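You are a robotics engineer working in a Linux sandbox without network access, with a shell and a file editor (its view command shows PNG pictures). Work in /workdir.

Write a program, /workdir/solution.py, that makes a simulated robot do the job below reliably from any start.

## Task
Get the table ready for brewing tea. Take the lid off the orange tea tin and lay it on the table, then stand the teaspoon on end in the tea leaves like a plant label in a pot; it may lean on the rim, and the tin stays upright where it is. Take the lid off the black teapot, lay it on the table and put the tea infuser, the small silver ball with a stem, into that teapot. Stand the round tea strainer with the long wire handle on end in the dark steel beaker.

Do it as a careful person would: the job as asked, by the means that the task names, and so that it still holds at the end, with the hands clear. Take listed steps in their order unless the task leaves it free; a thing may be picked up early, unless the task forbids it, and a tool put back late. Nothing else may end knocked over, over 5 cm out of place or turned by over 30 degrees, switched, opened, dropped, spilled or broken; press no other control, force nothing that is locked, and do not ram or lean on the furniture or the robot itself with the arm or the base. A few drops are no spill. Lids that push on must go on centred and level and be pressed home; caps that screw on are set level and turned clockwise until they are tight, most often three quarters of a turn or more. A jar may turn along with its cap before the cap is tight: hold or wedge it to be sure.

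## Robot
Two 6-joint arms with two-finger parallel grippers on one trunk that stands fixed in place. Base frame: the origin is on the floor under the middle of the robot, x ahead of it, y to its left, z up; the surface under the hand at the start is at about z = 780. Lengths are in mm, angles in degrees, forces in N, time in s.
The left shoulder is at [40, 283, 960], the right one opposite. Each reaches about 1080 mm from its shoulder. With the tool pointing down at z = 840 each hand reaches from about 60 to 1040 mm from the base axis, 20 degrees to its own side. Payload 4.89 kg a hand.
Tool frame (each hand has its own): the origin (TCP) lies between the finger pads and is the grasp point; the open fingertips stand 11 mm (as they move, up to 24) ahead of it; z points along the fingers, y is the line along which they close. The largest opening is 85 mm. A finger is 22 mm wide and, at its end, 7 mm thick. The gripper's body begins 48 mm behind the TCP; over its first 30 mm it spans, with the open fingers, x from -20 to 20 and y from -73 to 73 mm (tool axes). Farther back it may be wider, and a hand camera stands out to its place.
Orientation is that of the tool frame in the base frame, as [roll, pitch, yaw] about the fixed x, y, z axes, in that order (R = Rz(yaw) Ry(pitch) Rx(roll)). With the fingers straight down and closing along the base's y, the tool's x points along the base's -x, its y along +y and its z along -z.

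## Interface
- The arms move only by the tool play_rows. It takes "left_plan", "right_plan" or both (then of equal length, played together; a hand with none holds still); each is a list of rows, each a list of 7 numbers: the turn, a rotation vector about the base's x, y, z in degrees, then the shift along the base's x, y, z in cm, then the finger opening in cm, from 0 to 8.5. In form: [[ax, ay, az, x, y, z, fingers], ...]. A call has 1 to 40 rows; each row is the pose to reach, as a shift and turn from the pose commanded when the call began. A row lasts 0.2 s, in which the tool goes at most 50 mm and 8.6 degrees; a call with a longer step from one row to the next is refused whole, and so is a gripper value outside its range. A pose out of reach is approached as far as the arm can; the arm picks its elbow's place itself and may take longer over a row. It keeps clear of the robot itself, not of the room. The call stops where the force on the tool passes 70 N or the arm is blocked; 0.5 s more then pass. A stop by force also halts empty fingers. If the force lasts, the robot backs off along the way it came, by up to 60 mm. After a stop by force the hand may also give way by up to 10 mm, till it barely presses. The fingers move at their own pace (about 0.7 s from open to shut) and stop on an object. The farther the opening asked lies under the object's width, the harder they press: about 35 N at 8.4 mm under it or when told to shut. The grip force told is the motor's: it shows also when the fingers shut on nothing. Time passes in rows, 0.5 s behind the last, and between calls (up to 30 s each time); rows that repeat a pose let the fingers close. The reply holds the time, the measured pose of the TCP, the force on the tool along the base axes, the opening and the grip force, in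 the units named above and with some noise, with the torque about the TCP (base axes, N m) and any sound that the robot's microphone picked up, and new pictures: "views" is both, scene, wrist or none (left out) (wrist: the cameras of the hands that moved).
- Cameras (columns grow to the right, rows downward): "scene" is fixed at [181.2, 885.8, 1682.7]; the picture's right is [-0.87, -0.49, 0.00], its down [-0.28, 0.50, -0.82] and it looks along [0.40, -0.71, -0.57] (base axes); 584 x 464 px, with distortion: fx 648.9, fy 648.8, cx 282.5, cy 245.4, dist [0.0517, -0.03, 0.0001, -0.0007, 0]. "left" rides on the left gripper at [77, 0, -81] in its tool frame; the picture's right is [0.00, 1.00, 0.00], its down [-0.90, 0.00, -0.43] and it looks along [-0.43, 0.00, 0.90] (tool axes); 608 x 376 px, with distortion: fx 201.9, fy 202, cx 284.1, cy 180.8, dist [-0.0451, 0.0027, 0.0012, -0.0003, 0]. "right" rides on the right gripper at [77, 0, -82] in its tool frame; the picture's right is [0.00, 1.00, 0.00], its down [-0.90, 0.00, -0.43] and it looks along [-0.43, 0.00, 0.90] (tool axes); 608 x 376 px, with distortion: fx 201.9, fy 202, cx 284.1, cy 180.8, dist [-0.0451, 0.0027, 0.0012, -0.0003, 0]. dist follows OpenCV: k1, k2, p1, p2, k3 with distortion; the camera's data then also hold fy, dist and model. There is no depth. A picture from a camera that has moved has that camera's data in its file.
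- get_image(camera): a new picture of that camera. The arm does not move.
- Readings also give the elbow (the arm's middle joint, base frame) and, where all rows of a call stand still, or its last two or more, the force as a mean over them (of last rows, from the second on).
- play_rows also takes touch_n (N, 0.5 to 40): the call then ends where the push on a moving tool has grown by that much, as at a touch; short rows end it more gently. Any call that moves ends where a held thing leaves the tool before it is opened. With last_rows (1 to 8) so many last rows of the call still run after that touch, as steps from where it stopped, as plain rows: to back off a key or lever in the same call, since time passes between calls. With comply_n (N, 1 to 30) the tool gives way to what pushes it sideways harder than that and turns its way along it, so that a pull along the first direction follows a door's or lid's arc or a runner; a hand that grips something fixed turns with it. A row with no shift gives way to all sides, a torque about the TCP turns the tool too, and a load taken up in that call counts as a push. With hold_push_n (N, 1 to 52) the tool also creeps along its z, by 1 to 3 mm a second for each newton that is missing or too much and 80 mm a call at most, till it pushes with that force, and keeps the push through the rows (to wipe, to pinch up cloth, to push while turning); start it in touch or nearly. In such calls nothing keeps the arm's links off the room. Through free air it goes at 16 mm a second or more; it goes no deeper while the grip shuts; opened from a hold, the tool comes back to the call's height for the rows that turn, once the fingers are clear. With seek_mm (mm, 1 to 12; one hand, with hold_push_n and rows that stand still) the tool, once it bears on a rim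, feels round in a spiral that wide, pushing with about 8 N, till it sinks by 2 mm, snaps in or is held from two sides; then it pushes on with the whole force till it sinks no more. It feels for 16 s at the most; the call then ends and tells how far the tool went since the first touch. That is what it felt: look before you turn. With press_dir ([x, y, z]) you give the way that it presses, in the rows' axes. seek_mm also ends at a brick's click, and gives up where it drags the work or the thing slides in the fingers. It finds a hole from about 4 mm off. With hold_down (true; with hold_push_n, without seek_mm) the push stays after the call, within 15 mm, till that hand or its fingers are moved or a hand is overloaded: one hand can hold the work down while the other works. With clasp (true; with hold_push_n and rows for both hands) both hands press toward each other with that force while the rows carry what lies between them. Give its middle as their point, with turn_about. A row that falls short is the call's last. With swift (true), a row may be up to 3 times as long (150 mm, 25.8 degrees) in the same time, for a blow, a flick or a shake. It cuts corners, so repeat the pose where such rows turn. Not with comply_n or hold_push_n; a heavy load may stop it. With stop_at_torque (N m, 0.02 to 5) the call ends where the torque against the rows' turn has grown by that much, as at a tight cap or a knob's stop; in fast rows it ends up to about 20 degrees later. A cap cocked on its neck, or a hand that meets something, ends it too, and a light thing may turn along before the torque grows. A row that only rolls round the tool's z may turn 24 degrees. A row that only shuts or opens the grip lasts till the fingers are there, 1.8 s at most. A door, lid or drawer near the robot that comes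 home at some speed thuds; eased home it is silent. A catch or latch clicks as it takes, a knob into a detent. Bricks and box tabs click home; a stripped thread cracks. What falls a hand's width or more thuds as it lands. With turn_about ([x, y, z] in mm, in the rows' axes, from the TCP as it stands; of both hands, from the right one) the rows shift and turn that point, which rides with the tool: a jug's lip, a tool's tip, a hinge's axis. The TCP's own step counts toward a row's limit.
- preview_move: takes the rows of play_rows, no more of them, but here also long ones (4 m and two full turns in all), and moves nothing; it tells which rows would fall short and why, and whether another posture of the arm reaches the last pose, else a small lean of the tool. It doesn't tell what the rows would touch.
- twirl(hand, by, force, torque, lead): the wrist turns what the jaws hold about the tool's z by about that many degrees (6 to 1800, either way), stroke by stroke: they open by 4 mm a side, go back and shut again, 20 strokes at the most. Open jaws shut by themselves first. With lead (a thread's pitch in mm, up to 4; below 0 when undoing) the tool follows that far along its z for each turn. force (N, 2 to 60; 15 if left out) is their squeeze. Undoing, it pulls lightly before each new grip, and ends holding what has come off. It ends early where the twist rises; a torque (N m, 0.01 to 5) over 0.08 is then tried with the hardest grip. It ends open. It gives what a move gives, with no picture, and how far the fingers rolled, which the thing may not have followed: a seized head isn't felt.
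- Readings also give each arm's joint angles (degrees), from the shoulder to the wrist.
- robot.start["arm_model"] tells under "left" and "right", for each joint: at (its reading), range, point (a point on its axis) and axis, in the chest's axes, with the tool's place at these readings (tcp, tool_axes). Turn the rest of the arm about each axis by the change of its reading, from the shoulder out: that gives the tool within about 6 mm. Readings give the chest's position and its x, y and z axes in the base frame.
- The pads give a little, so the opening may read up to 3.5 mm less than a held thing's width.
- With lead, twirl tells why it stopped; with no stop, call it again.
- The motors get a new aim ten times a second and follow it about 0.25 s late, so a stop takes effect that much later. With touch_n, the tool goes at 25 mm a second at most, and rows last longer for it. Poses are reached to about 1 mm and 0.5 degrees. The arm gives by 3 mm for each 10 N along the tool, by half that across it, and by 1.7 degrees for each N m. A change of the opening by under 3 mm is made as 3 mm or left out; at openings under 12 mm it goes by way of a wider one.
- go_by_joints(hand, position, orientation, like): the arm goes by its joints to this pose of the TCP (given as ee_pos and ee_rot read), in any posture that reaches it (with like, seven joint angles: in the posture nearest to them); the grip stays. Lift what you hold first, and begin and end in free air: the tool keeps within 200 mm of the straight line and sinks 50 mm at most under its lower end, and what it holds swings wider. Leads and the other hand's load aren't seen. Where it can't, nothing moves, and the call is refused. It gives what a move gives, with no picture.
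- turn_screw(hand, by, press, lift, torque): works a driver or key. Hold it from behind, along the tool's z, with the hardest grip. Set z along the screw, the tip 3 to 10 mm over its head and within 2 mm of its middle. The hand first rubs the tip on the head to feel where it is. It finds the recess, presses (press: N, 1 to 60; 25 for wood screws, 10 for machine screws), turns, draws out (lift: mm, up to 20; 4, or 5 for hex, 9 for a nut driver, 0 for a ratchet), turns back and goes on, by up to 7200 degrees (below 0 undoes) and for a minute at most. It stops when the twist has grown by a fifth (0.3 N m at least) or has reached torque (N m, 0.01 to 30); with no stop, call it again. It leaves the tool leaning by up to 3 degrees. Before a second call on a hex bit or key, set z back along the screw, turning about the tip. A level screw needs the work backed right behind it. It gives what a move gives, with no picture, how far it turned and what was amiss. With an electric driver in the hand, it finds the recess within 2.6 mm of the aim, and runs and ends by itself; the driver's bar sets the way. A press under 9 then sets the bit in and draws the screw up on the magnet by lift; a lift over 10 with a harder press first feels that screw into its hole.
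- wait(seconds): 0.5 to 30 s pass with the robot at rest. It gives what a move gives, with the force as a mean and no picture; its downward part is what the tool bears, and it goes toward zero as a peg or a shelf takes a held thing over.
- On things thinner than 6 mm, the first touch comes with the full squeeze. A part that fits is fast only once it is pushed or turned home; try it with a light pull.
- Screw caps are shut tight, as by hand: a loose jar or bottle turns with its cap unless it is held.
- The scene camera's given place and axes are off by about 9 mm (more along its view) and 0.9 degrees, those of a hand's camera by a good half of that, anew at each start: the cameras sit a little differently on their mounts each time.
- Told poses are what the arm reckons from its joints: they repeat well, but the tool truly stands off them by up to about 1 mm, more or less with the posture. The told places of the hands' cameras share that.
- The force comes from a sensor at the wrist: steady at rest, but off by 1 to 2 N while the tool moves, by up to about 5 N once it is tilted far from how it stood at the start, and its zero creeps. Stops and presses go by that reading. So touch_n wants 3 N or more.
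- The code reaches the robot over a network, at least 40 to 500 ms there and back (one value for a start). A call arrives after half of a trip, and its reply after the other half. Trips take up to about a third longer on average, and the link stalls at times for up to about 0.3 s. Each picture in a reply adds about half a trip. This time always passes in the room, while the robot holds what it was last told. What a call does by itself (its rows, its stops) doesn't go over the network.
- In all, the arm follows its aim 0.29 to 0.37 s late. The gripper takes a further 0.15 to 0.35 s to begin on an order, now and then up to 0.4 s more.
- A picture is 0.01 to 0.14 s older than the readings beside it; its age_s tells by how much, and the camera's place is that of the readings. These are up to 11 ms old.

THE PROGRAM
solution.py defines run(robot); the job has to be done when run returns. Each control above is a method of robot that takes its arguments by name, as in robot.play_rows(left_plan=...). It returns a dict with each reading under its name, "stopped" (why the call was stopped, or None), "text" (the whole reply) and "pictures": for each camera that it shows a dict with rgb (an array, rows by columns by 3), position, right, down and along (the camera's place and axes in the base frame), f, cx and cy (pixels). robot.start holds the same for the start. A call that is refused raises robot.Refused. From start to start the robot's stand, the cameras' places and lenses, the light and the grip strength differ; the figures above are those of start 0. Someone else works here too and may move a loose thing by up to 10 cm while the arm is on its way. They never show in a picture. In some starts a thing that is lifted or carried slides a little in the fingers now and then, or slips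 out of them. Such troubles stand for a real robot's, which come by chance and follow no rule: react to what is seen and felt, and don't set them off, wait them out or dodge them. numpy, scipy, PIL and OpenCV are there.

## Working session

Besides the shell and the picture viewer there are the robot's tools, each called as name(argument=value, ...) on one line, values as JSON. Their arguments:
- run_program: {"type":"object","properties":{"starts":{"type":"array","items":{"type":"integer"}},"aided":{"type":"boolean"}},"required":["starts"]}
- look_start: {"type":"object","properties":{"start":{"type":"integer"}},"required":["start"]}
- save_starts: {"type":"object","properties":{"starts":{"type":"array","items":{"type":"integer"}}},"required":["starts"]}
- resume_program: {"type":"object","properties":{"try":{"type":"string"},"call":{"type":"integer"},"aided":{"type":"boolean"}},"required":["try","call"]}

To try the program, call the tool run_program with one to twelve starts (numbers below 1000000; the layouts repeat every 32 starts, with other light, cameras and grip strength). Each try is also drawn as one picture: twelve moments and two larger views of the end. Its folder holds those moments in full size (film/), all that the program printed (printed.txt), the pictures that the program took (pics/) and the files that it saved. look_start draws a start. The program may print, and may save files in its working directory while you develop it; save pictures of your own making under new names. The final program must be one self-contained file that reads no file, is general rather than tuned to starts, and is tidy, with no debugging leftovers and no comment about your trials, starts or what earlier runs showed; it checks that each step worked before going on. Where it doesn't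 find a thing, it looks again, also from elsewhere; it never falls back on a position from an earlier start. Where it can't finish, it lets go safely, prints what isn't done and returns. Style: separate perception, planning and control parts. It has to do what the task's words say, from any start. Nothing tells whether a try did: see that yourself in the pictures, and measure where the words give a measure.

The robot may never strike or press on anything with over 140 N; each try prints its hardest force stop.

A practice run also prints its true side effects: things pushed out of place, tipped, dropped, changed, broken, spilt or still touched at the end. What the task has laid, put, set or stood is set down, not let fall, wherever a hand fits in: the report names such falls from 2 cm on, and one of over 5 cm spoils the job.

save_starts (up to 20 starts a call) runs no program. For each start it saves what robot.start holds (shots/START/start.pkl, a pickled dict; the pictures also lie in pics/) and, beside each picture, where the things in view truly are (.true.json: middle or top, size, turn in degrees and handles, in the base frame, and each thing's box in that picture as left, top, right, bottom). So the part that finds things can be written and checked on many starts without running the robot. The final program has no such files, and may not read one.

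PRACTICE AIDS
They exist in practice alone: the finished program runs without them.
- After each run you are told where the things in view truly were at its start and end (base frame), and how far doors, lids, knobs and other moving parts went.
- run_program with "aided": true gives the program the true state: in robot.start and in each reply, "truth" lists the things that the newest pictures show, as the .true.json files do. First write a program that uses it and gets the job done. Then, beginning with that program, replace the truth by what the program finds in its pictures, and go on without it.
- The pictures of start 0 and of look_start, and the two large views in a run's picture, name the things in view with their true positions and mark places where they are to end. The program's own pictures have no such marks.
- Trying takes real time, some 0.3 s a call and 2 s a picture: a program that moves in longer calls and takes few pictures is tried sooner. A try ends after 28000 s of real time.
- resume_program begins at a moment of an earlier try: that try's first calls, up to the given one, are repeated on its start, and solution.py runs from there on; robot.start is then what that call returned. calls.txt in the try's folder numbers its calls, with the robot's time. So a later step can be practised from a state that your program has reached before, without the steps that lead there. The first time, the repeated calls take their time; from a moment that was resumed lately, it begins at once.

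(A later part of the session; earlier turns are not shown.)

```bash
cd /workdir/dev; cat src/40_planning.py
```

```text
# =============================================================================
# Planning
# =============================================================================

ROW_STEP, ROW_TURN = 40.0, 7.5      # the longest row that is planned
AMPLE, LEAST = 25.0, 3.0            # clearances: all that is wanted, the least accepted
HOVER = 50.0                        # a hand looks from this high over where it grips
TIN_APPROACH = (150, 110, 75, 40, 18, 0)    # stops on the way to holding the tin
CAMERA_AT, CAMERA_AIM = vec(77, 0, -81), unit(vec(-0.26, 0, 0.96))   # its clear line of sight


class Arm:
    """Kinematics of one arm, in its posture with the elbow up."""

    UPPER, FORE, ASIDE, WRIST, HAND = 425.0, 392.0, 134.0, 100.0, 242.0

    def __init__(self, name, start):
        model = start["arm_model"][name]
        self.side = 1 if name == "right" else -1
        self.base = np.array(start["chest position"]) + model["point"][0]
        self.limits = np.delete(np.array(model["range"]), 2, axis=0)
        self.limits[2, 0] = 8.0      # keep off the stretched elbow
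        self.limits[4, 0] = 20.0     # and off the straight wrist

    def _plane(self, swing):
        along = level(self.side * swing)
        return along, np.cross(UP, along)

    def joints(self, pose):
        """The six joint angles for a tool pose, or None if it is out of reach."""
        x, z = pose.R[:, 0], pose.R[:, 2]
        wrist = pose.p - self.HAND * z - self.base
        radius = np.hypot(wrist[0], wrist[1])
        if radius < 2 * self.ASIDE:
            return None
        swing = self.side * heading_of(wrist) - np.degrees(np.arcsin(self.ASIDE / radius))
        along, across = self._plane(swing)
        link = np.cross(z, across)
        link /= np.linalg.norm(link) + 1e-9
        r, _, h = np.array([along, across, UP]) @ (wrist - self.WRIST * link)
        cosine = (r * r + h * h - self.UPPER ** 2 - self.FORE ** 2) / (2 * self.UPPER * self.FORE)
        if abs(cosine) > 1:
            return None
        elbow = np.arccos(cosine)
        shoulder = np.arctan2(r, h) - np.arctan2(self.FORE * np.sin(elbow),
                                                 self.UPPER + self.FORE * cosine)
        pitch = shoulder + elbow - np.arctan2(link @ along, link[2]) + np.pi / 2
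        bend = np.arctan2(z @ np.cross(across, link), self.side * z @ across)
        roll = self.side * np.arctan2(np.cross(-link, x) @ z, -link @ x)
        q = np.r_[swing, np.degrees([shoulder, elbow, pitch, bend, roll])]
        q[3] = (q[3] + 76) % 360 - 76
        inside = (q > self.limits[:, 0] + 1) & (q < self.limits[:, 1] - 1)
        return q if inside.all() else None

    def body(self, q):
        """The tool pose at these joint angles, and balls (x, y, z, r) that cover the arm."""
        along, across = self._plane(q[0])
        inward = self.side * across

        def leaning(angle):
            return np.sin(np.radians(angle)) * along + np.cos(np.radians(angle)) * UP

        elbow = self.base + self.UPPER * leaning(q[1])
        first = elbow + self.FORE * leaning(q[1] + q[2]) + self.ASIDE * inward
        link = leaning(q[1] + q[2] - q[3] + 90)
        wrist = first + self.WRIST * link
        bend, roll = np.radians(q[4]), np.radians(self.side * q[5])
        z = np.cos(bend) * inward + np.sin(bend) * np.cross(across, link)
        x = -np.cos(roll) * link - np.sin(roll) * np.cross(z, link)
        tubes = ((self.base + 138 * inward, elbow + 138 * inward, 56, 9),
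                 (elbow + 150 * inward, elbow + 20 * inward, 60, 4),
                 (elbow + 7 * inward, first - 127 * inward, 44, 11),
                 (first - 147 * inward, first + 5 * inward, 43, 6),
                 (first - 15 * link, wrist, 43, 5),
                 (wrist - 20 * z, wrist + 100 * z, 43, 5))
        balls = np.vstack([np.column_stack([np.linspace(a, b, n), np.full(n, r)])
                           for a, b, r, n in tubes])
        return Pose(wrist + self.HAND * z, np.column_stack([x, np.cross(z, x), z])), balls


def gripper_balls(opening):
    """Balls that cover the gripper and its camera in the tool frame; the last four are the fingers."""
    half, tip = opening / 2, fingertip(opening)
    balls = [(0, 0, -120, 42), (0, 0, -90, 38), (0, -18, -66, 22), (0, 18, -66, 22),
             (83, 0, -95, 21), (55, 0, -108, 12)]
    for side in (-1, 1):
        balls += [(0, side * (half + 17), tip - 54, 19), (0, side * (45 + half / 4), -62, 19),
                  (0, side * 52, -84, 18)]
    balls += [(0, side * (half + 5), tip - back, 11) for side in (-1, 1) for back in (11, 28)]
    return np.array(balls, float)


def gap_between(balls, others):
    apart = np.linalg.norm(balls[:, None, :3] - others[None, :, :3], axis=2)
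    return (apart - balls[:, None, 3] - others[None, :, 3]).min()


def gap_to_posts(balls, posts):
    """The gap between balls and upright cylinders (x, y, top, r) that stand on the table."""
    if not len(posts):
        return np.inf
    beside = np.linalg.norm(balls[:, None, :2] - posts[None, :, :2], axis=2) - posts[None, :, 3]
    above = balls[:, None, 2] - posts[None, :, 2]
    apart = np.where((beside > 0) & (above > 0), np.hypot(beside, above), np.maximum(beside, above))
    return (apart - balls[:, None, 3]).min()


def gap_to_rim(pose, opening, rim):
    """The gap between the gripper's flat sides and the points of a vessel's rim."""
    x, y, z = pose.inverse().at(rim).T
    tip = fingertip(opening)
    boxes = ((11, opening / 2 + 11, tip), (11, opening / 2 + 17, tip - 15),
             (14, opening / 2 + 15, tip - 36), (14, opening / 2 + 33, tip - 39), (20, 73, -48))
    return min(np.linalg.norm(np.maximum([abs(x) - thick, abs(y) - wide, z - front], 0), axis=0).min()
               for thick, wide, front in boxes)


def straight(start, goal, step=ROW_STEP, turn_step=ROW_TURN, about=None):
    """Poses a row apart on the straight way; it is the way of the point about (tool frame)."""
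    about = np.zeros(3) if about is None else about
    way, spin = goal.at(about) - start.at(about), turn_vector(goal.R @ start.R.T)
    rows = max(1, int(np.ceil(max(np.linalg.norm(goal.p - start.p) / step,
                                  np.linalg.norm(spin) / turn_step))))
    poses = []
    for part in np.arange(1, rows + 1) / rows:
        R = Rotation.from_rotvec(part * spin, degrees=True).as_matrix() @ start.R
        poses.append(Pose(start.at(about) + part * way - R @ about, R))
    return poses


def other_hand(name):
    return HANDS[1 - HANDS.index(name)]


def resting(name):
    """Where a hand waits, clear of the work."""
    return Pose(vec(470, 400 if name == "left" else -400, TABLE + 340), aimed(0, 90))


def best(choices, measure, what, least=LEAST):
    """Of some pairs of cost and choice, the room and choice with most room for its cost."""
    score, chosen = -np.inf, None
    for cost, choice in sorted(choices, key=lambda pair: pair[0]):
        if AMPLE - cost <= score:
            break
        room = measure(choice)
        if room >= least and min(room, AMPLE) - cost > score:
            score, chosen = min(room, AMPLE) - cost, (room, choice)
    if chosen is None:
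        raise NoRoom(f"there is no room to {what}")
    return chosen


def room_of(plan, *arguments):
    """The room that a plan finds; minus infinity if it finds none."""
    try:
        return plan(*arguments)[0]
    except NoRoom:
        return -np.inf


Grip = namedtuple("Grip", "pose grasp")
Grip.__doc__ = """A tool pose in a form's frame, and how the fingers go round the thing there."""


def grip_at(form, point, R, grasp):
    """The grip that reaches past a point of a form, but not into the table."""
    tip = point + grasp.depth * R[:, 2]
    tip[2] = max(tip[2], 11 * abs(R[2, 0]) - form.height)
    return Grip(Pose(tip - fingertip(grasp.width) * R[:, 2], R), grasp)


def lies(form):
    return form.foot is not None and unit(form.head - form.foot)[2] < 0.5


def grips(thing, form):
    """Pairs of cost and grip with which a thing can be taken by its head.

    A thing that lies is taken at a slant, so that the hand is above the vessel's
    rim once the thing has been turned on end.
    """
    grasp = GRASPS[thing]
    if lies(form):
        ways = [(abs(slant - grasp.slant) / 2.5, heading_of(form.head - form.foot), 90 + slant)
                for slant in range(-2, 49, 5)]
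    elif form.symmetry == 90:
        ways = [(abs(slope - 90) / 3, heading, slope)
                for heading in range(0, 360, 90) for slope in range(50, 131, 10)]
    else:
        ways = [((90 - slope) / 3, heading, slope) for heading in range(0, 360, 30) for slope in (90, 75)]
    return [(cost, grip_at(form, form.head, aimed(heading, slope), grasp)) for cost, heading, slope in ways]


def spare_grips(form):
    """Pairs of cost and grip anywhere along a thing; best near its middle, with it in the camera's view."""
    middle, found = middle_of(form), []
    for (*point, radius, _), heading, askew, slope in product(form.balls, (0, 180), (0, -30, 30),
                                                              range(45, 136, 15)):
        grasp = Grasp(2 * radius, 1.5, min(2 * radius + 14 + abs(askew) / 3, 85), 12)
        hidden = max(0, (middle - point) @ level(heading))
        cost = np.linalg.norm(middle - point) / 10 + hidden / 5 + abs(slope - 90) / 8 + abs(askew) / 2
        found.append((cost, grip_at(form, point, aimed(heading + askew, slope), grasp)))
    return found


def middle_of(form):
    """The middle of what a form covers of the table."""
    ends = form.balls[:, :2] - form.balls[:, 3:4], form.balls[:, :2] + form.balls[:, 3:4]
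    return vec(*(ends[0].min(axis=0) + ends[1].max(axis=0)) / 2, 0)


def meets_table(pose, opening):
    """Whether the fingertips come down to the table at a tool pose."""
    return pose.at((0, 0, fingertip(opening)))[2] - 11 * abs(pose.R[2, 0]) < TABLE + 1


Standing = namedtuple("Standing", "before over inside down")
Standing.__doc__ = """Tool poses for standing a thing in a vessel, in the order that they come."""


class Planner:
    """Judges poses and finds paths among the things whose places are known."""

    def __init__(self, start, places, hands):
        self.arms = {name: Arm(name, start) for name in HANDS}
        self.places, self.hands = places, hands

    def posts(self, without=()):
        """Upright cylinders (x, y, top, r) that cover the known things, and where lost ones may stand."""
        found = [moved_balls(pose, form.balls) + np.outer(form.balls[:, 4], (0, 0, 1, 0))
                 for thing, (form, pose) in self.places.items() if thing not in without]
        known = [*self.places, *(hand.load.thing for hand in self.hands.values() if hand.load)]
        found += [(*self.places[stand.vessel].pose.p[:2], TABLE + stand.top, 70)
                  for thing, stand in STANDS.items() if thing not in known and stand.vessel in self.places]
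        return np.vstack(found) if found else np.zeros((0, 4))

    def balls(self, name, pose, opening):
        """Balls over a whole arm at a tool pose, or None if that is out of reach."""
        q = self.arms[name].joints(pose)
        if q is None:
            return None
        return np.vstack([self.arms[name].body(q)[1], moved_balls(pose, gripper_balls(opening))])

    def present_balls(self, name):
        hand = self.hands[name]
        return np.vstack([self.arms[name].body(hand.joints)[1],
                          moved_balls(hand.pose, gripper_balls(hand.opening))])

    def room(self, name, poses, opening, without=(), load=None, other=None):
        """The least clearance over some tool poses; minus infinity if one is out of reach.

        without: things that may be touched; load: a held thing that has to stay
        clear too; other: balls of the other arm.
        """
        posts, least = self.posts(without), np.inf
        for pose in poses:
            balls = self.balls(name, pose, opening)
            if balls is None:
                return -np.inf
            raised = balls[:-4]
            if load is not None:
                carried = moved_balls(pose @ load.held, load.form.balls)
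                balls, raised = np.vstack([balls, carried]), np.vstack([raised, carried])
            least = min(least, (raised[:, 2] - raised[:, 3]).min() - TABLE, gap_to_posts(balls, posts))
            if other is not None:
                least = min(least, gap_between(balls, other) - 12)
        return least

    def effort(self, name, pose):
        """A cost for reaching far and for twisting the wrist."""
        q = self.arms[name].joints(pose)
        return np.inf if q is None else np.linalg.norm(pose.p - self.arms[name].base) / 40 + abs(q[5]) / 45

    # ----- paths -----

    def _raised(self, name, pose, height):
        """The pose lifted to a height, and drawn in as far as the arm needs for that."""
        arm = self.arms[name]
        inward = unit((arm.base - pose.p) * (1, 1, 0))
        for drawn in range(0, 300, 20):
            lifted = pose.shifted(max(0, height - pose.p[2]) * UP + drawn * inward)
            if arm.joints(lifted) is not None:
                return lifted
        return pose

    def _by_joints(self, name, a, b):
        """Poses a row apart on the way from joint angles a to b."""
        arm = self.arms[name]
        rows = 1
        while True:
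            poses = [arm.body(q)[0] for q in np.linspace(a, b, rows + 1)]
            excess = max(max(np.linalg.norm(v.p - u.p) / ROW_STEP,
                             np.linalg.norm(turn_vector(v.R @ u.R.T)) / ROW_TURN)
                         for u, v in zip(poses, poses[1:]))
            if excess <= 1:
                return poses[1:]
            rows = max(rows + 1, int(rows * excess))

    def path(self, name, goal):
        """The lowest roomy path from where a hand is to a goal."""
        arm, hand = self.arms[name], self.hands[name]
        other, opening = self.present_balls(other_hand(name)), max(hand.opening, hand.asked)
        if arm.joints(goal) is None:
            raise NoRoom(f"the {name} hand cannot reach its goal")

        def room(poses):
            return self.room(name, poses, opening, load=hand.load, other=other)

        at_start = max(room([hand.pose]), -60)
        wanted = min(AMPLE, at_start, room([goal])) - 2
        ways = [[]]
        for height in TABLE + np.array([120, 160, 200, 250, 300, 360, 420]):
            if height > min(hand.pose.p[2], goal.p[2]):
                ways.append([self._raised(name, pose, height) for pose in (hand.pose, goal)])
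        ways.append([*ways[-1][:1], resting(name), *ways[-1][1:]])
        tried = []
        for way in ways:
            stops = [hand.joints] + [arm.joints(pose) for pose in way + [goal]]
            stops = [q for q in stops if q is not None]
            poses = [pose for a, b in zip(stops, stops[1:]) if np.abs(b - a).max() > 0.2
                     for pose in self._by_joints(name, a, b)] or [goal]
            if room(poses) >= max(wanted, 0):
                return poses
            tried.append((len(tried) / 2, poses))
        owed = max(0, LEAST - at_start)      # the first rows out of a tight spot are let off that much
        return best(tried, lambda poses: min(room(poses[:2]) + owed, room(poses[2:])),
                    f"move the {name} hand", np.clip(at_start - 2, -10, LEAST))[1]

    def retreat(self, name):
        """The pose to which a hand draws back after it has let go, as far as the arm reaches."""
        poses = [self.hands[name].aim.backed(by) for by in range(60, -1, -10)]
        return next((pose for pose in poses if self.arms[name].joints(pose) is not None), poses[-1])

    # ----- poses to work from -----

    def view(self, point, distance, heading=0):
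        """A hand and a pose from which its camera sees a point from about that far."""
        choices = []
        for name, slope, swing, further in product(HANDS, (90, 75, 60), (0, -30, 30), (0, 40, 90)):
            R = aimed(heading + swing, slope)
            pose = Pose(point - R @ (CAMERA_AT + (distance + further) * CAMERA_AIM), R)
            cost = ((90 - slope) + abs(swing) + further) / 10 + self.effort(name, pose)
            choices.append((cost + 40 * bool(self.hands[name].load), (name, pose)))
        return best(choices, lambda choice: self.room(choice[0], choice[1:], 85,
                                                      load=self.hands[choice[0]].load), "look")[1]

    def tin_grips(self):
        """Hand and grip that hold the tin, and those that pull its lid; both in the lid's frame."""
        form, lid = self.places["tin lid"]
        holding = [(abs(slope - 35) / 3,
                    Grip(Pose((height - LID_SEAT) * UP - 18 * level(heading), aimed(heading, slope)),
                         GRASPS["tin"]))
                   for heading in range(0, 360, 90)
                   for slope, height in ((35, 55), (42, 55), (42, 50), (30, 58), (25, 62))]

        def feasible(grips, way):
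            for name, (cost, grip) in product(HANDS, grips):
                poses = way(lid @ grip.pose)
                room = self.room(name, poses, 85, without=("tin", "tin lid"))
                if room >= LEAST:
                    balls = np.vstack([self.balls(name, pose, 85) for pose in poses])
                    yield cost + self.effort(name, poses[-1]) / 2, name, grip, room, balls

        holds = feasible(holding, lambda pose: [pose.backed(by) for by in (150, 75, 0)])
        pulls = feasible(grips("tin lid", form), lambda pose: [pose.shifted(HOVER * UP), pose])
        pairs = [(hold[0] + pull[0], (hold[1:], pull[1:]))
                 for hold, pull in product(holds, pulls) if hold[1] != pull[1]]

        def room(pair):
            (*_, hold_room, hold_balls), (*_, pull_room, pull_balls) = pair
            return min(hold_room, pull_room, gap_between(hold_balls, pull_balls) - 12)

        hold, pull = best(pairs, room, "hold the tin with both hands")[1]
        return hold[:2], pull[:2]

    def grip(self, thing, place, spare=False):
        """The best hand and grip for a thing at a place; with a view to where it goes, unless spare."""
        def room(choice):
            name, grip = choice
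            pose = place.pose @ grip.pose
            least = self.room(name, [pose, pose.shifted(HOVER * UP)], grip.grasp.opening,
                              without=(thing, place.form.carrier))
            if least < LEAST or spare or thing not in STANDS:
                return least
            return min(least, room_of(self.standing, name, thing, place.form, grip.pose.inverse()))

        ways = spare_grips(place.form) if spare else grips(thing, place.form)
        choices = [(cost + self.effort(name, place.pose @ grip.pose), (name, grip))
                   for name, (cost, grip) in product(HANDS, ways)]
        return best(choices, room, f"take the {thing}")

    def laying(self, name, is_bare):
        """The tool pose that lays a hand's load on the nearest free spot of the table."""
        hand, posts = self.hands[name], self.posts()
        thing, form, held = hand.load[:3]
        now, middle = hand.pose @ held, middle_of(form)
        radius = (np.linalg.norm(form.balls[:, :2] - middle[:2], axis=1) + form.balls[:, 3]).max()
        spots = table_grid(now.at(middle), 400, 20)[..., :2].reshape(-1, 2)
        free = (np.linalg.norm(spots[:, None] - posts[:, :2], axis=2) - posts[:, 3]).min(axis=1) - radius
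        costs = (np.linalg.norm(spots - now.at(middle)[:2], axis=1) - 3 * np.minimum(free, 70)) / 20
        good, other = in_work_area(spots, radius + 10) & (free > 35), self.present_balls(other_hand(name))
        again = min(grips(thing, form), key=lambda pair: pair[0])[1]

        def room(lying):
            pose = lying @ held.inverse()
            q = self.arms[name].joints(pose)
            if q is None or abs(q[5] - hand.joints[5]) > 120:
                return -np.inf
            least = self.room(name, [pose.shifted(up * UP) for up in (0, HOVER, 110)], 85, other=other)
            if thing in STANDS:      # it has to be taken again, by its head
                poses = [(lying @ again.pose).shifted(up * UP) for up in (0, HOVER)]
                if max(self.room(taker, poses, again.grasp.opening) for taker in HANDS) < 15:
                    return -np.inf
            return least if least >= LEAST and is_bare(lying.at(middle)[:2], radius + 10) else -np.inf

        choices = [(cost + abs(swing) / 15, standing(*spot, now.yaw + swing) @ HERE.shifted(-middle))
                   for cost, spot in zip(costs[good], spots[good]) for swing in (0, -40, 40, -80, 80)]
        return best(choices, room, f"lay the {thing} down")[1] @ held.inverse()

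    def standing(self, name, thing, form, held):
        """The room and the poses for standing a thing, held so, on end in its vessel."""
        stand = STANDS[thing]
        vessel = self.places[stand.vessel].pose
        rim, foot = vessel.at(stand.rim), held.at(form.foot)
        on_end = Rotation.align_vectors([UP, level(0)], [unit(held.at(form.head) - foot), vec(-0.5, 0, 1)],
                                        weights=[np.inf, 1])[0].as_matrix()

        def poses(heading):
            R = turn(UP, heading) @ on_end
            over = Pose(vec(*vessel.p[:2], rim[0, 2] + 40) - R @ foot, R)
            R = turn(level(heading + 90), form.lean) @ R
            down = Pose(vessel.p + (stand.floor - 8) * UP - stand.short * level(heading) - R @ foot, R)
            for _ in range(12):
                if gap_to_rim(down, stand.opening, rim) < 4:
                    down = down.shifted(2 * UP)
            before = over.shifted(over.R[:, 2] * (-70, -70, 0))
            return Standing(before, over, over.shifted(-55 * UP), down)

        def room(heading):
            way = poses(heading)
            if gap_to_rim(way.down, stand.opening, rim) < 3:
                return -np.inf
            least = self.room(name, [*way, way.down.backed(60)], stand.opening, without=(stand.vessel, thing))
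            return min(least, AMPLE) - max(0, way.down.at(foot)[2] - TABLE - stand.floor + 3) / 2

        outward = heading_of(vessel.p - self.arms[name].base)
        least, heading = best([(abs(swing) / 15, outward + swing) for swing in range(-90, 91, 15)], room,
                              f"put the {thing} into the {stand.vessel}")
        return least, poses(heading)
```

```bash
cd /workdir/dev; cat src/10_geometry.py src/30_things.py src/35_sight.py
```

```text
"""Sets the table for brewing tea with a two-armed robot.

Parts: geometry, perception (what lies where), planning (which poses and
paths are free), control (rows for the arms) and the job itself.
Lengths are in mm and angles in degrees; poses are in the base frame.
"""
from collections import namedtuple
from copy import copy
from functools import lru_cache
from itertools import combinations, product

import cv2
import numpy as np
from scipy.ndimage import maximum_filter
from scipy.optimize import least_squares
from scipy.spatial.transform import Rotation

# =============================================================================
# Geometry
# =============================================================================

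TABLE = 780.0
UP = np.array([0.0, 0.0, 1.0])
HANDS = ("left", "right")


class Trouble(Exception):
    """A step did not go as planned; the message says how."""


class Slip(Trouble):
    """A held thing has left the fingers."""


class NoRoom(Trouble):
    """No pose or path is both within reach and clear."""


class GiveUp(Trouble):
    """Trying again would not help."""


def vec(x, y, z):
    return np.array([x, y, z], float)


def unit(v):
    return v / np.linalg.norm(v, axis=-1, keepdims=True)


def turn(axis, degrees):
    """The rotation by so many degrees about an axis."""
    return Rotation.from_rotvec(np.radians(degrees) * unit(np.asarray(axis, float))).as_matrix()


def turn_vector(R):
    return Rotation.from_matrix(R).as_rotvec(degrees=True)


def level(heading):
    """The horizontal direction with this heading."""
    return vec(np.cos(np.radians(heading)), np.sin(np.radians(heading)), 0)


def heading_of(v):
    return float(np.degrees(np.arctan2(v[1], v[0])))


class Pose(namedtuple("Pose", "p R")):
    """A frame: its origin p and its axes, the columns of R."""

    def __matmul__(self, other):
        return Pose(self.p + self.R @ other.p, self.R @ other.R)

    def inverse(self):
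        return Pose(-self.R.T @ self.p, self.R.T)

    def at(self, points):
        """Where points given in this frame lie."""
        return self.p + np.asarray(points, float) @ self.R.T

    def shifted(self, by):
        return Pose(self.p + by, self.R)

    def turned(self, R, about):
        return Pose(about + R @ (self.p - about), R @ self.R)

    def backed(self, by):
        """Drawn back along its own z."""
        return self.shifted(-by * self.R[:, 2])

    @property
    def yaw(self):
        return heading_of(self.R[:, 0])


HERE = Pose(np.zeros(3), np.eye(3))


def moved_balls(pose, balls):
    """Balls (x, y, z, r) given in a frame, in the frame that it lies in."""
    return np.column_stack([pose.at(balls[:, :3]), balls[:, 3]])


def offset(a, b):
    """How far two poses are apart; two degrees count as a millimetre."""
    return np.linalg.norm(a.p - b.p) + np.linalg.norm(turn_vector(a.R @ b.R.T)) / 2


def standing(x, y, yaw=0.0, height=0.0):
    """The frame of a thing that stands upright at some height over the table."""
    return Pose(vec(x, y, TABLE + height), turn(UP, yaw))


def aimed(heading, slope):
    """Tool axes that point along heading and down by slope, the camera underneath.

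    Past a slope of 90 the tool points back, toward its camera's side.
    """
    z = level(heading) * np.cos(np.radians(slope)) - UP * np.sin(np.radians(slope))
    y = level(heading + 90)
    return np.column_stack([np.cross(y, z), y, z])


def fingertip(opening):
    """How far the fingertips stand ahead of the TCP at this opening."""
    return float(np.sqrt(57.15 ** 2 - (opening / 2 - 5.2) ** 2) - 32.6)


# =============================================================================
# The things: how they look, how much room they take and where they are held
# =============================================================================
# A thing has a form for each way in which it can rest. A form's frame has its
# z up and its origin under the thing's roundest part; x points away from the
# handle, or along the teapot's spout.

LID_SEAT = 98.0      # both lids have their lower edge this high on their vessels
Form = namedtuple("Form", "look least symmetry balls height carrier hub foot head top held lean",
                  defaults=(0.0, None, None, None, None, None, None, 0.0))
Form.__doc__ = """One way in which a thing rests.

look, least: how it looks, and the least fit that counts as seeing it.
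symmetry: the turn after which it looks the same; 0 if it is round.
balls: rows of x, y, z, r that cover it, and how far its top is above each.
height, carrier: how high its frame is, and the vessel that it then rests on.
hub: a round part of its look, which is quicker to find than the whole.
foot, head: the end on which it is to stand, and the part by which it is held.
top, held: the looks of what shows when it stands in its vessel, and in the hand.
lean: how far it is leant away from the hand as it is set down there.
"""
Place = namedtuple("Place", "form pose")


def both_sides(points, weight=1.0):
    return [line(points, weight), line(mirrored(points), weight)]


def disc(radius, height):
    return np.vstack([oval(radius, height, count=6)[1:], (0, 0, height)])


def square_balls(half, height, radius, top):
    return np.array([(x, y, height, radius, top) for x in (-half, 0, half) for y in (-half, 0, half)])


def tin_walls(base):
    return [line(rounded_square(37.2, 14.5, base + 2), 0.6, outward=True),
            line(rounded_square(36, 15, base + 93), 0.4, outward=True)]


def tin_lid(walls, **more):
    lines = [line(rounded_square(38, 14.5, 17)), line(rounded_square(38.3, 15, 2), outward=True)]
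    return Form(Look(lines + walls, "gold", disc(24, 17), weight=0.6), 0.42, 90,
                square_balls(28, 9, 14, 9), head=vec(0, 0, 7), **more)


def shut_teapot_look(limbs):
    """The teapot with its lid on, in the lid's frame; with or without its handle and spout."""
    arc = np.radians(np.linspace(70, 260, 20))
    handle = np.column_stack([-72.5 + 35.5 * np.cos(arc), np.full(20, 5.5), -39 + 27 * np.sin(arc)])
    lines = [line(oval(40.4, 8.7), 0.6), line(oval(8.5, 30.7), 1.5)]
    if limbs:
        lines += both_sides(handle, 0.6) + both_sides([(84, 12, -50), (107, 7.5, -2)])
    return Look(lines, "dark", disc(40, -18), [((0, 0, -44), (61.5, 61.5, 60), 1.0)], weight=0.4)


def teapot_lid(look, symmetry, **more):
    rim = np.column_stack([oval(20, 12, count=8)[1:], np.full((8, 2), (20, 10))])
    return Form(look, 0.2, symmetry, np.vstack([rim, (0, 0, 27, 9, 9)]), head=vec(0, 0, 32), **more)


def strainer(plane, dome):
    """The strainer with its ring and handle in a plane; its dome is on that side of the plane."""
    handle = plane.at([(-143.4, 0, 0), (-143, 4, 0), (-139, 7.7, 0), (-53, 6.2, 0), (-37, 9.5, 0)])
    ring, mesh = line(plane.at(oval(36.4, 0))), plane.at(disc(20, 3 * dome))
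    loop = [*both_sides(handle[:3], 3), *both_sides(plane.at([(-139, 7.7, 0), (-119, 7.4, 0)])),
            *both_sides(plane.at([(-148, 7.8, 0), (-168, 8.2, 0)]), -1)]
    wire = [(*plane.at((x, 0, 1)), 9, 3) for x in (*range(-134, -30, 15), 41)]
    return Form(Look([ring, *both_sides(handle, 0.7)], "steel", mesh), 0.42, 360,
                np.array([*wire, (*plane.at((5, 0, 10 * dome)), 34, 20)]),
                hub=Look([line(oval(36.4, plane.p[2]))], "steel", disc(20, plane.p[2])),
                foot=plane.at((-141.5, 0, 0)), head=plane.at((5.7, 0, 0)),
                top=Look([ring], "grey", mesh, weight=0.3), held=Look(loop), lean=19 * dome)


def infuser(look, least, symmetry, foot, axis):
    """The infuser with its stem along an axis from its foot."""
    balls = [(*(foot + along * axis), radius, radius - 1)
             for along, radius in ((20, 23), (58, 8), (78, 8), (101, 9))]
    knob = Look([line([foot + 80 * axis, foot + 92 * axis], 0.5)], "dark", [foot + 103 * axis],
                [(foot + 103 * axis, (8.7, 8.7, 8.7), 1.0)], weight=0)
    return Form(look, least, symmetry, np.array(balls), foot=foot, head=foot + 101 * axis,
                top=knob, held=Look([look.lines]))


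def spoon():
    handle = [(-116, 0, 3), (-113, 4.7, 2), (-88, 4.1, 4.4), (-23, 2.7, 14)]
    spots = [(-105, 0, 3), (-67, 0, 7), (-11, 0, 9), (1, 6, 9), (1, -6, 9), (13, 0, 9)]
    balls = [(x, 0, 6, 8, 6) for x in range(-109, -22, 14)] + [(x, 0, 7, 15, 7) for x in (-9, 8)]
    lines = [line(oval(21.3, 12, width=14.9)), *both_sides(handle)]
    return Form(Look(lines, "grey", spots), 0.45, 360, np.array(balls),
                foot=vec(23, 0, 7), head=vec(-74, 0, 5.5), lean=16,
                top=Look(both_sides(handle[:3]), "grey", spots[:1], weight=0), held=Look(lines))


INFUSER_TOP = [line(oval(21.8, 34.5)), line(oval(4.9, 111.8), 0.7), line(oval(8.7, 106.6), 0.7),
               line([(0, 0, 36), (0, 0, 90)], 0.5)]
INFUSER_SIDE = [*both_sides([(15, 20, 21), (-16, 20.5, 21)]), line([(-22, 0, 22), (-74, 0, 24)], 2.0),
                *both_sides([(-78, 8, 24), (-89, 8, 24)]),
                *(line(oval(20, 0)[14:35, ::-1] * (1, 1, -1) + (x, 0, 21), 0.6) for x in (17, -17))]
FORMS = {
    "tin": [Form(Look([line(rounded_square(36, 15, 113)), *tin_walls(0)], spots=disc(22, 113)),
                 0.64, 90, square_balls(25, 100, 15, 13))],
    "tin lid": [tin_lid(tin_walls(-LID_SEAT), height=LID_SEAT, carrier="tin"), tin_lid([])],
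    "teapot": [Form(Look([line(oval(34.9, 104.6))], "black", disc(24, 104)), 0.35, 0,
                    np.array([(0, 0, 50, 63, 57), (75, 0, 50, 18, 18), (102, 0, 92, 15, 15),
                              (-80, 0, 75, 14, 20), (-100, 0, 70, 14, 20)]))],
    "teapot lid": [teapot_lid(shut_teapot_look(limbs=True), 360, height=LID_SEAT, carrier="teapot",
                              hub=shut_teapot_look(limbs=False)),
                   teapot_lid(Look([line(oval(38.7, 7.6)), line(oval(8.5, 30.7))], "dark",
                                   disc(24, 14), weight=0.3), 0)],
    "beaker": [Form(Look([line(oval(36.8, 102.5))], "grey", disc(24, 102)), 0.45, 0,
                    np.array([(0, 0, 66, 39, 39)]))],
    "infuser": [infuser(Look(INFUSER_TOP, "steel", disc(13, 34.5)), 0.45, 0, vec(0, 0, 0), UP),
                infuser(Look(INFUSER_SIDE, "steel", disc(10, 36)), 0.5, 360,
                        vec(17.5, 0, 21), unit(vec(-1, 0, 0.03)))],
    "strainer": [strainer(Pose(vec(0, 0, 35.6), turn((0, 1, 0), -14)), dome=-1),
                 strainer(Pose(vec(0, 0, 2.5), np.eye(3)), dome=1)],
    "spoon": [spoon()],
}

# How wide a thing reads in the fingers, and at the least; their opening round it, how far
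# they reach past its head, and the best slant for them if it lies.
Grasp = namedtuple("Grasp", "width least opening depth slant", defaults=(0,))
GRASPS = {"tin": Grasp(73.6, 70, 85, 0), "tin lid": Grasp(81.6, 77.5, 85, 9),
          "teapot lid": Grasp(18, 14, 45, 9), "spoon": Grasp(7.8, 1.5, 28, 9, 43),
          "infuser": Grasp(16, 12, 45, 18, 33), "strainer": Grasp(64.5, 60.5, 85, 15, 33)}

# Where a thing is to stand: the vessel, the heights of the thing's foot and top in it, its rim,
# how far short of the middle the foot goes and how far off it may be, and the opening that
# lets go of it there.
Stand = namedtuple("Stand", "vessel floor top rim short play opening")
STANDS = {"spoon": Stand("tin", 4, 150, line(rounded_square(35, 4, 113))[:, :3], 6, 12, 20),
          "infuser": Stand("teapot", 7, 118, line(oval(36, 107))[:, :3], 0, 6, 23),
          "strainer": Stand("beaker", 4, 190, line(oval(37, 105))[:, :3], 0, 12, 85)}


# =============================================================================
# Perception: what is where
# =============================================================================

WORK_AREA = np.array([(380, -560), (1120, 560)])    # the part of the table that the hands reach


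def in_work_area(points, margin=0.0):
    flat = points[..., :2]
    return ((flat > WORK_AREA[0] + margin) & (flat < WORK_AREA[1] - margin)).all(axis=-1)


class Sight:
    """Keeps the latest views, and the places of the things as found in them."""

    def __init__(self):
        self.mounts = {}     # the error of each camera's mount
        self.views = []
        self.places = {}

    def add(self, hand, picture):
        carried = moved_balls(hand.pose @ hand.load.held, hand.load.form.balls) if hand.load else ()
        view = View(picture, hand.pose, hand.opening, carried)
        if hand.name in self.mounts:
            view.mount(self.mounts[hand.name])
        self.views = [*self.views[-19:], view]
        return view

    def note(self, thing, form, pose):
        self.places[thing] = Place(form, pose)
        if form.carrier:
            self.places[form.carrier] = Place(FORMS[form.carrier][0], pose.shifted(-form.height * UP))

    def _others(self, thing, form):
        """Balls over the known things, but for this one and what it rests on or carries."""
        balls = [moved_balls(place.pose, place.form.balls) for other, place in self.places.items()
                 if other not in (thing, form.carrier) and place.form.carrier != thing]
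        return np.vstack(balls) if balls else np.zeros((0, 4))

    def _allowed(self, thing, form, views):
        """A test of where a form may be: where its colour shows and is not a known thing's."""
        height, others = form.look.spots[:, 2].mean() * UP, self._others(thing, form)

        def allowed(places):
            spots, back = np.unique(places.round(1) + height, axis=0, return_inverse=True)
            colour = np.zeros((len(spots), 2))
            for view in views:
                rays, balls = spots - view.camera.p, others[:, :3] - view.camera.p
                aside = (balls ** 2).sum(axis=1) - (unit(rays) @ balls.T) ** 2
                free = (aside > (others[:, 3] - 4) ** 2).all(axis=1)
                trust = free * np.minimum(1, 280 / np.linalg.norm(rays, axis=1)) ** 2
                seen = evidence(view, form.look.colour, 2, view.project(spots[None]))[0]
                colour += trust[:, None] * seen
            return (colour[:, 0] > 0.25 * (colour[:, 1] + 0.12))[back.ravel()] & in_work_area(places)
        return allowed

    def _matches(self, thing, form, views, around, reach):
        frame = standing(*around.p[:2], around.yaw, form.height)
        swing, allowed = (0, 0, form.symmetry / 2), self._allowed(thing, form, views)
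        if form.hub is None:
            return search(form.look, views, frame, HERE, (reach, reach, 0), swing, allowed)[:1]
        hubs = []
        for match in search(form.hub, views, frame, HERE, (reach, reach, 0), (0, 0, 0), allowed):
            if all(np.linalg.norm(match.pose.p - hub.p) > 10 for hub in hubs):
                hubs.append(match.pose)
        return [search(form.look, views, hub, HERE, (9, 9, 0), swing)[0] for hub in hubs]

    def _nearby(self, thing, view):
        form, pose = self.places[thing]
        return search(form.look, [view], pose, HERE, (10, 10, 0), (0, 0, 10 * bool(form.symmetry)))[0]

    def _is_open(self, vessel, views):
        """The teapot looks much the same without its lid; only its black mouth tells."""
        if vessel != "teapot" or vessel not in self.places:
            return False
        return any(self._nearby(vessel, view).fit > 0.55 for view in views)

    def find(self, thing, views, around, reach, forms=None):
        """Seeks a thing in any of its forms within reach of a pose; returns whether it is there."""
        forms = forms or [form for form in FORMS[thing] if not self._is_open(form.carrier, views)]
        found = [(match.fit / form.least, form, match.pose) for form in forms
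                 for match in self._matches(thing, form, views, around, reach)]
        sureness, form, pose = max(found, key=lambda entry: entry[0], default=(0, None, None))
        if sureness >= 1:
            self.note(thing, form, pose)
        return sureness >= 1

    def follow(self, thing, view):
        """Measures a thing's place anew; returns how far it has moved, infinity if it is not seen."""
        form, before = self.places[thing]
        match = self._nearby(thing, view)
        if match.fit >= form.least and offset(match.pose, before) < 9:
            self.note(thing, form, match.pose)
        elif not self.find(thing, [view], before, 130, [form]):
            return np.inf
        return offset(self.places[thing].pose, before)

    def stays(self, thing, view):
        """Whether a thing that may be partly hidden is still in its place."""
        form, before = self.places[thing]
        match = self._nearby(thing, view)
        return match.fit >= 0.65 * form.least and offset(match.pose, before) < 10

    def stands(self, thing, form, pose, views, lean=15):
        """Whether a thing is seen standing in its vessel, leaning by at most so much from a pose."""
        foot = Pose(pose.at(form.foot), np.eye(3))
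        match = search(form.top, views, foot, foot.inverse() @ pose, (0, 0, 0), (lean, lean, 3 * lean))[0]
        if match.fit >= 0.42:
            self.note(thing, form, match.pose)
        return match.fit >= 0.42

    @staticmethod
    def in_hand(load, views):
        """A load's pose in the tool frame; it may have slid, or swung between the pads."""
        head = Pose(load.held.at(load.form.head), np.eye(3))
        match = search(load.form.held, [view.of_load() for view in views], head,
                       head.inverse() @ load.held, (8, 1.5, 8), (0, 35, 0), doubt=0.001)[0]
        return match.pose if match.fit >= 0.42 else load.held

    def is_bare(self, spot, radius):
        """Whether one of the last three views of a spot shows plain wood all round it."""
        grid = table_grid(spot, radius, 4.0)
        points, verdicts = grid[np.linalg.norm(grid[..., :2] - spot, axis=2) < radius][None], []
        for view in reversed(self.views):
            if unit(view.camera.p - points)[..., 2].min() > 0.4 and view.sample(view.clear, points).min() > 0:
                pixels = view.project(points)
                edges = np.linalg.norm(evidence(view, "edge", 0, pixels)[0, :, :2], axis=1)
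                grey = evidence(view, "grey", 0, pixels)[0, :, 0]
                verdicts.append((edges > 0.6).mean() < 0.03 and grey.mean() < 0.5)
                if verdicts[-1] or len(verdicts) == 3:
                    break
        return any(verdicts)
```

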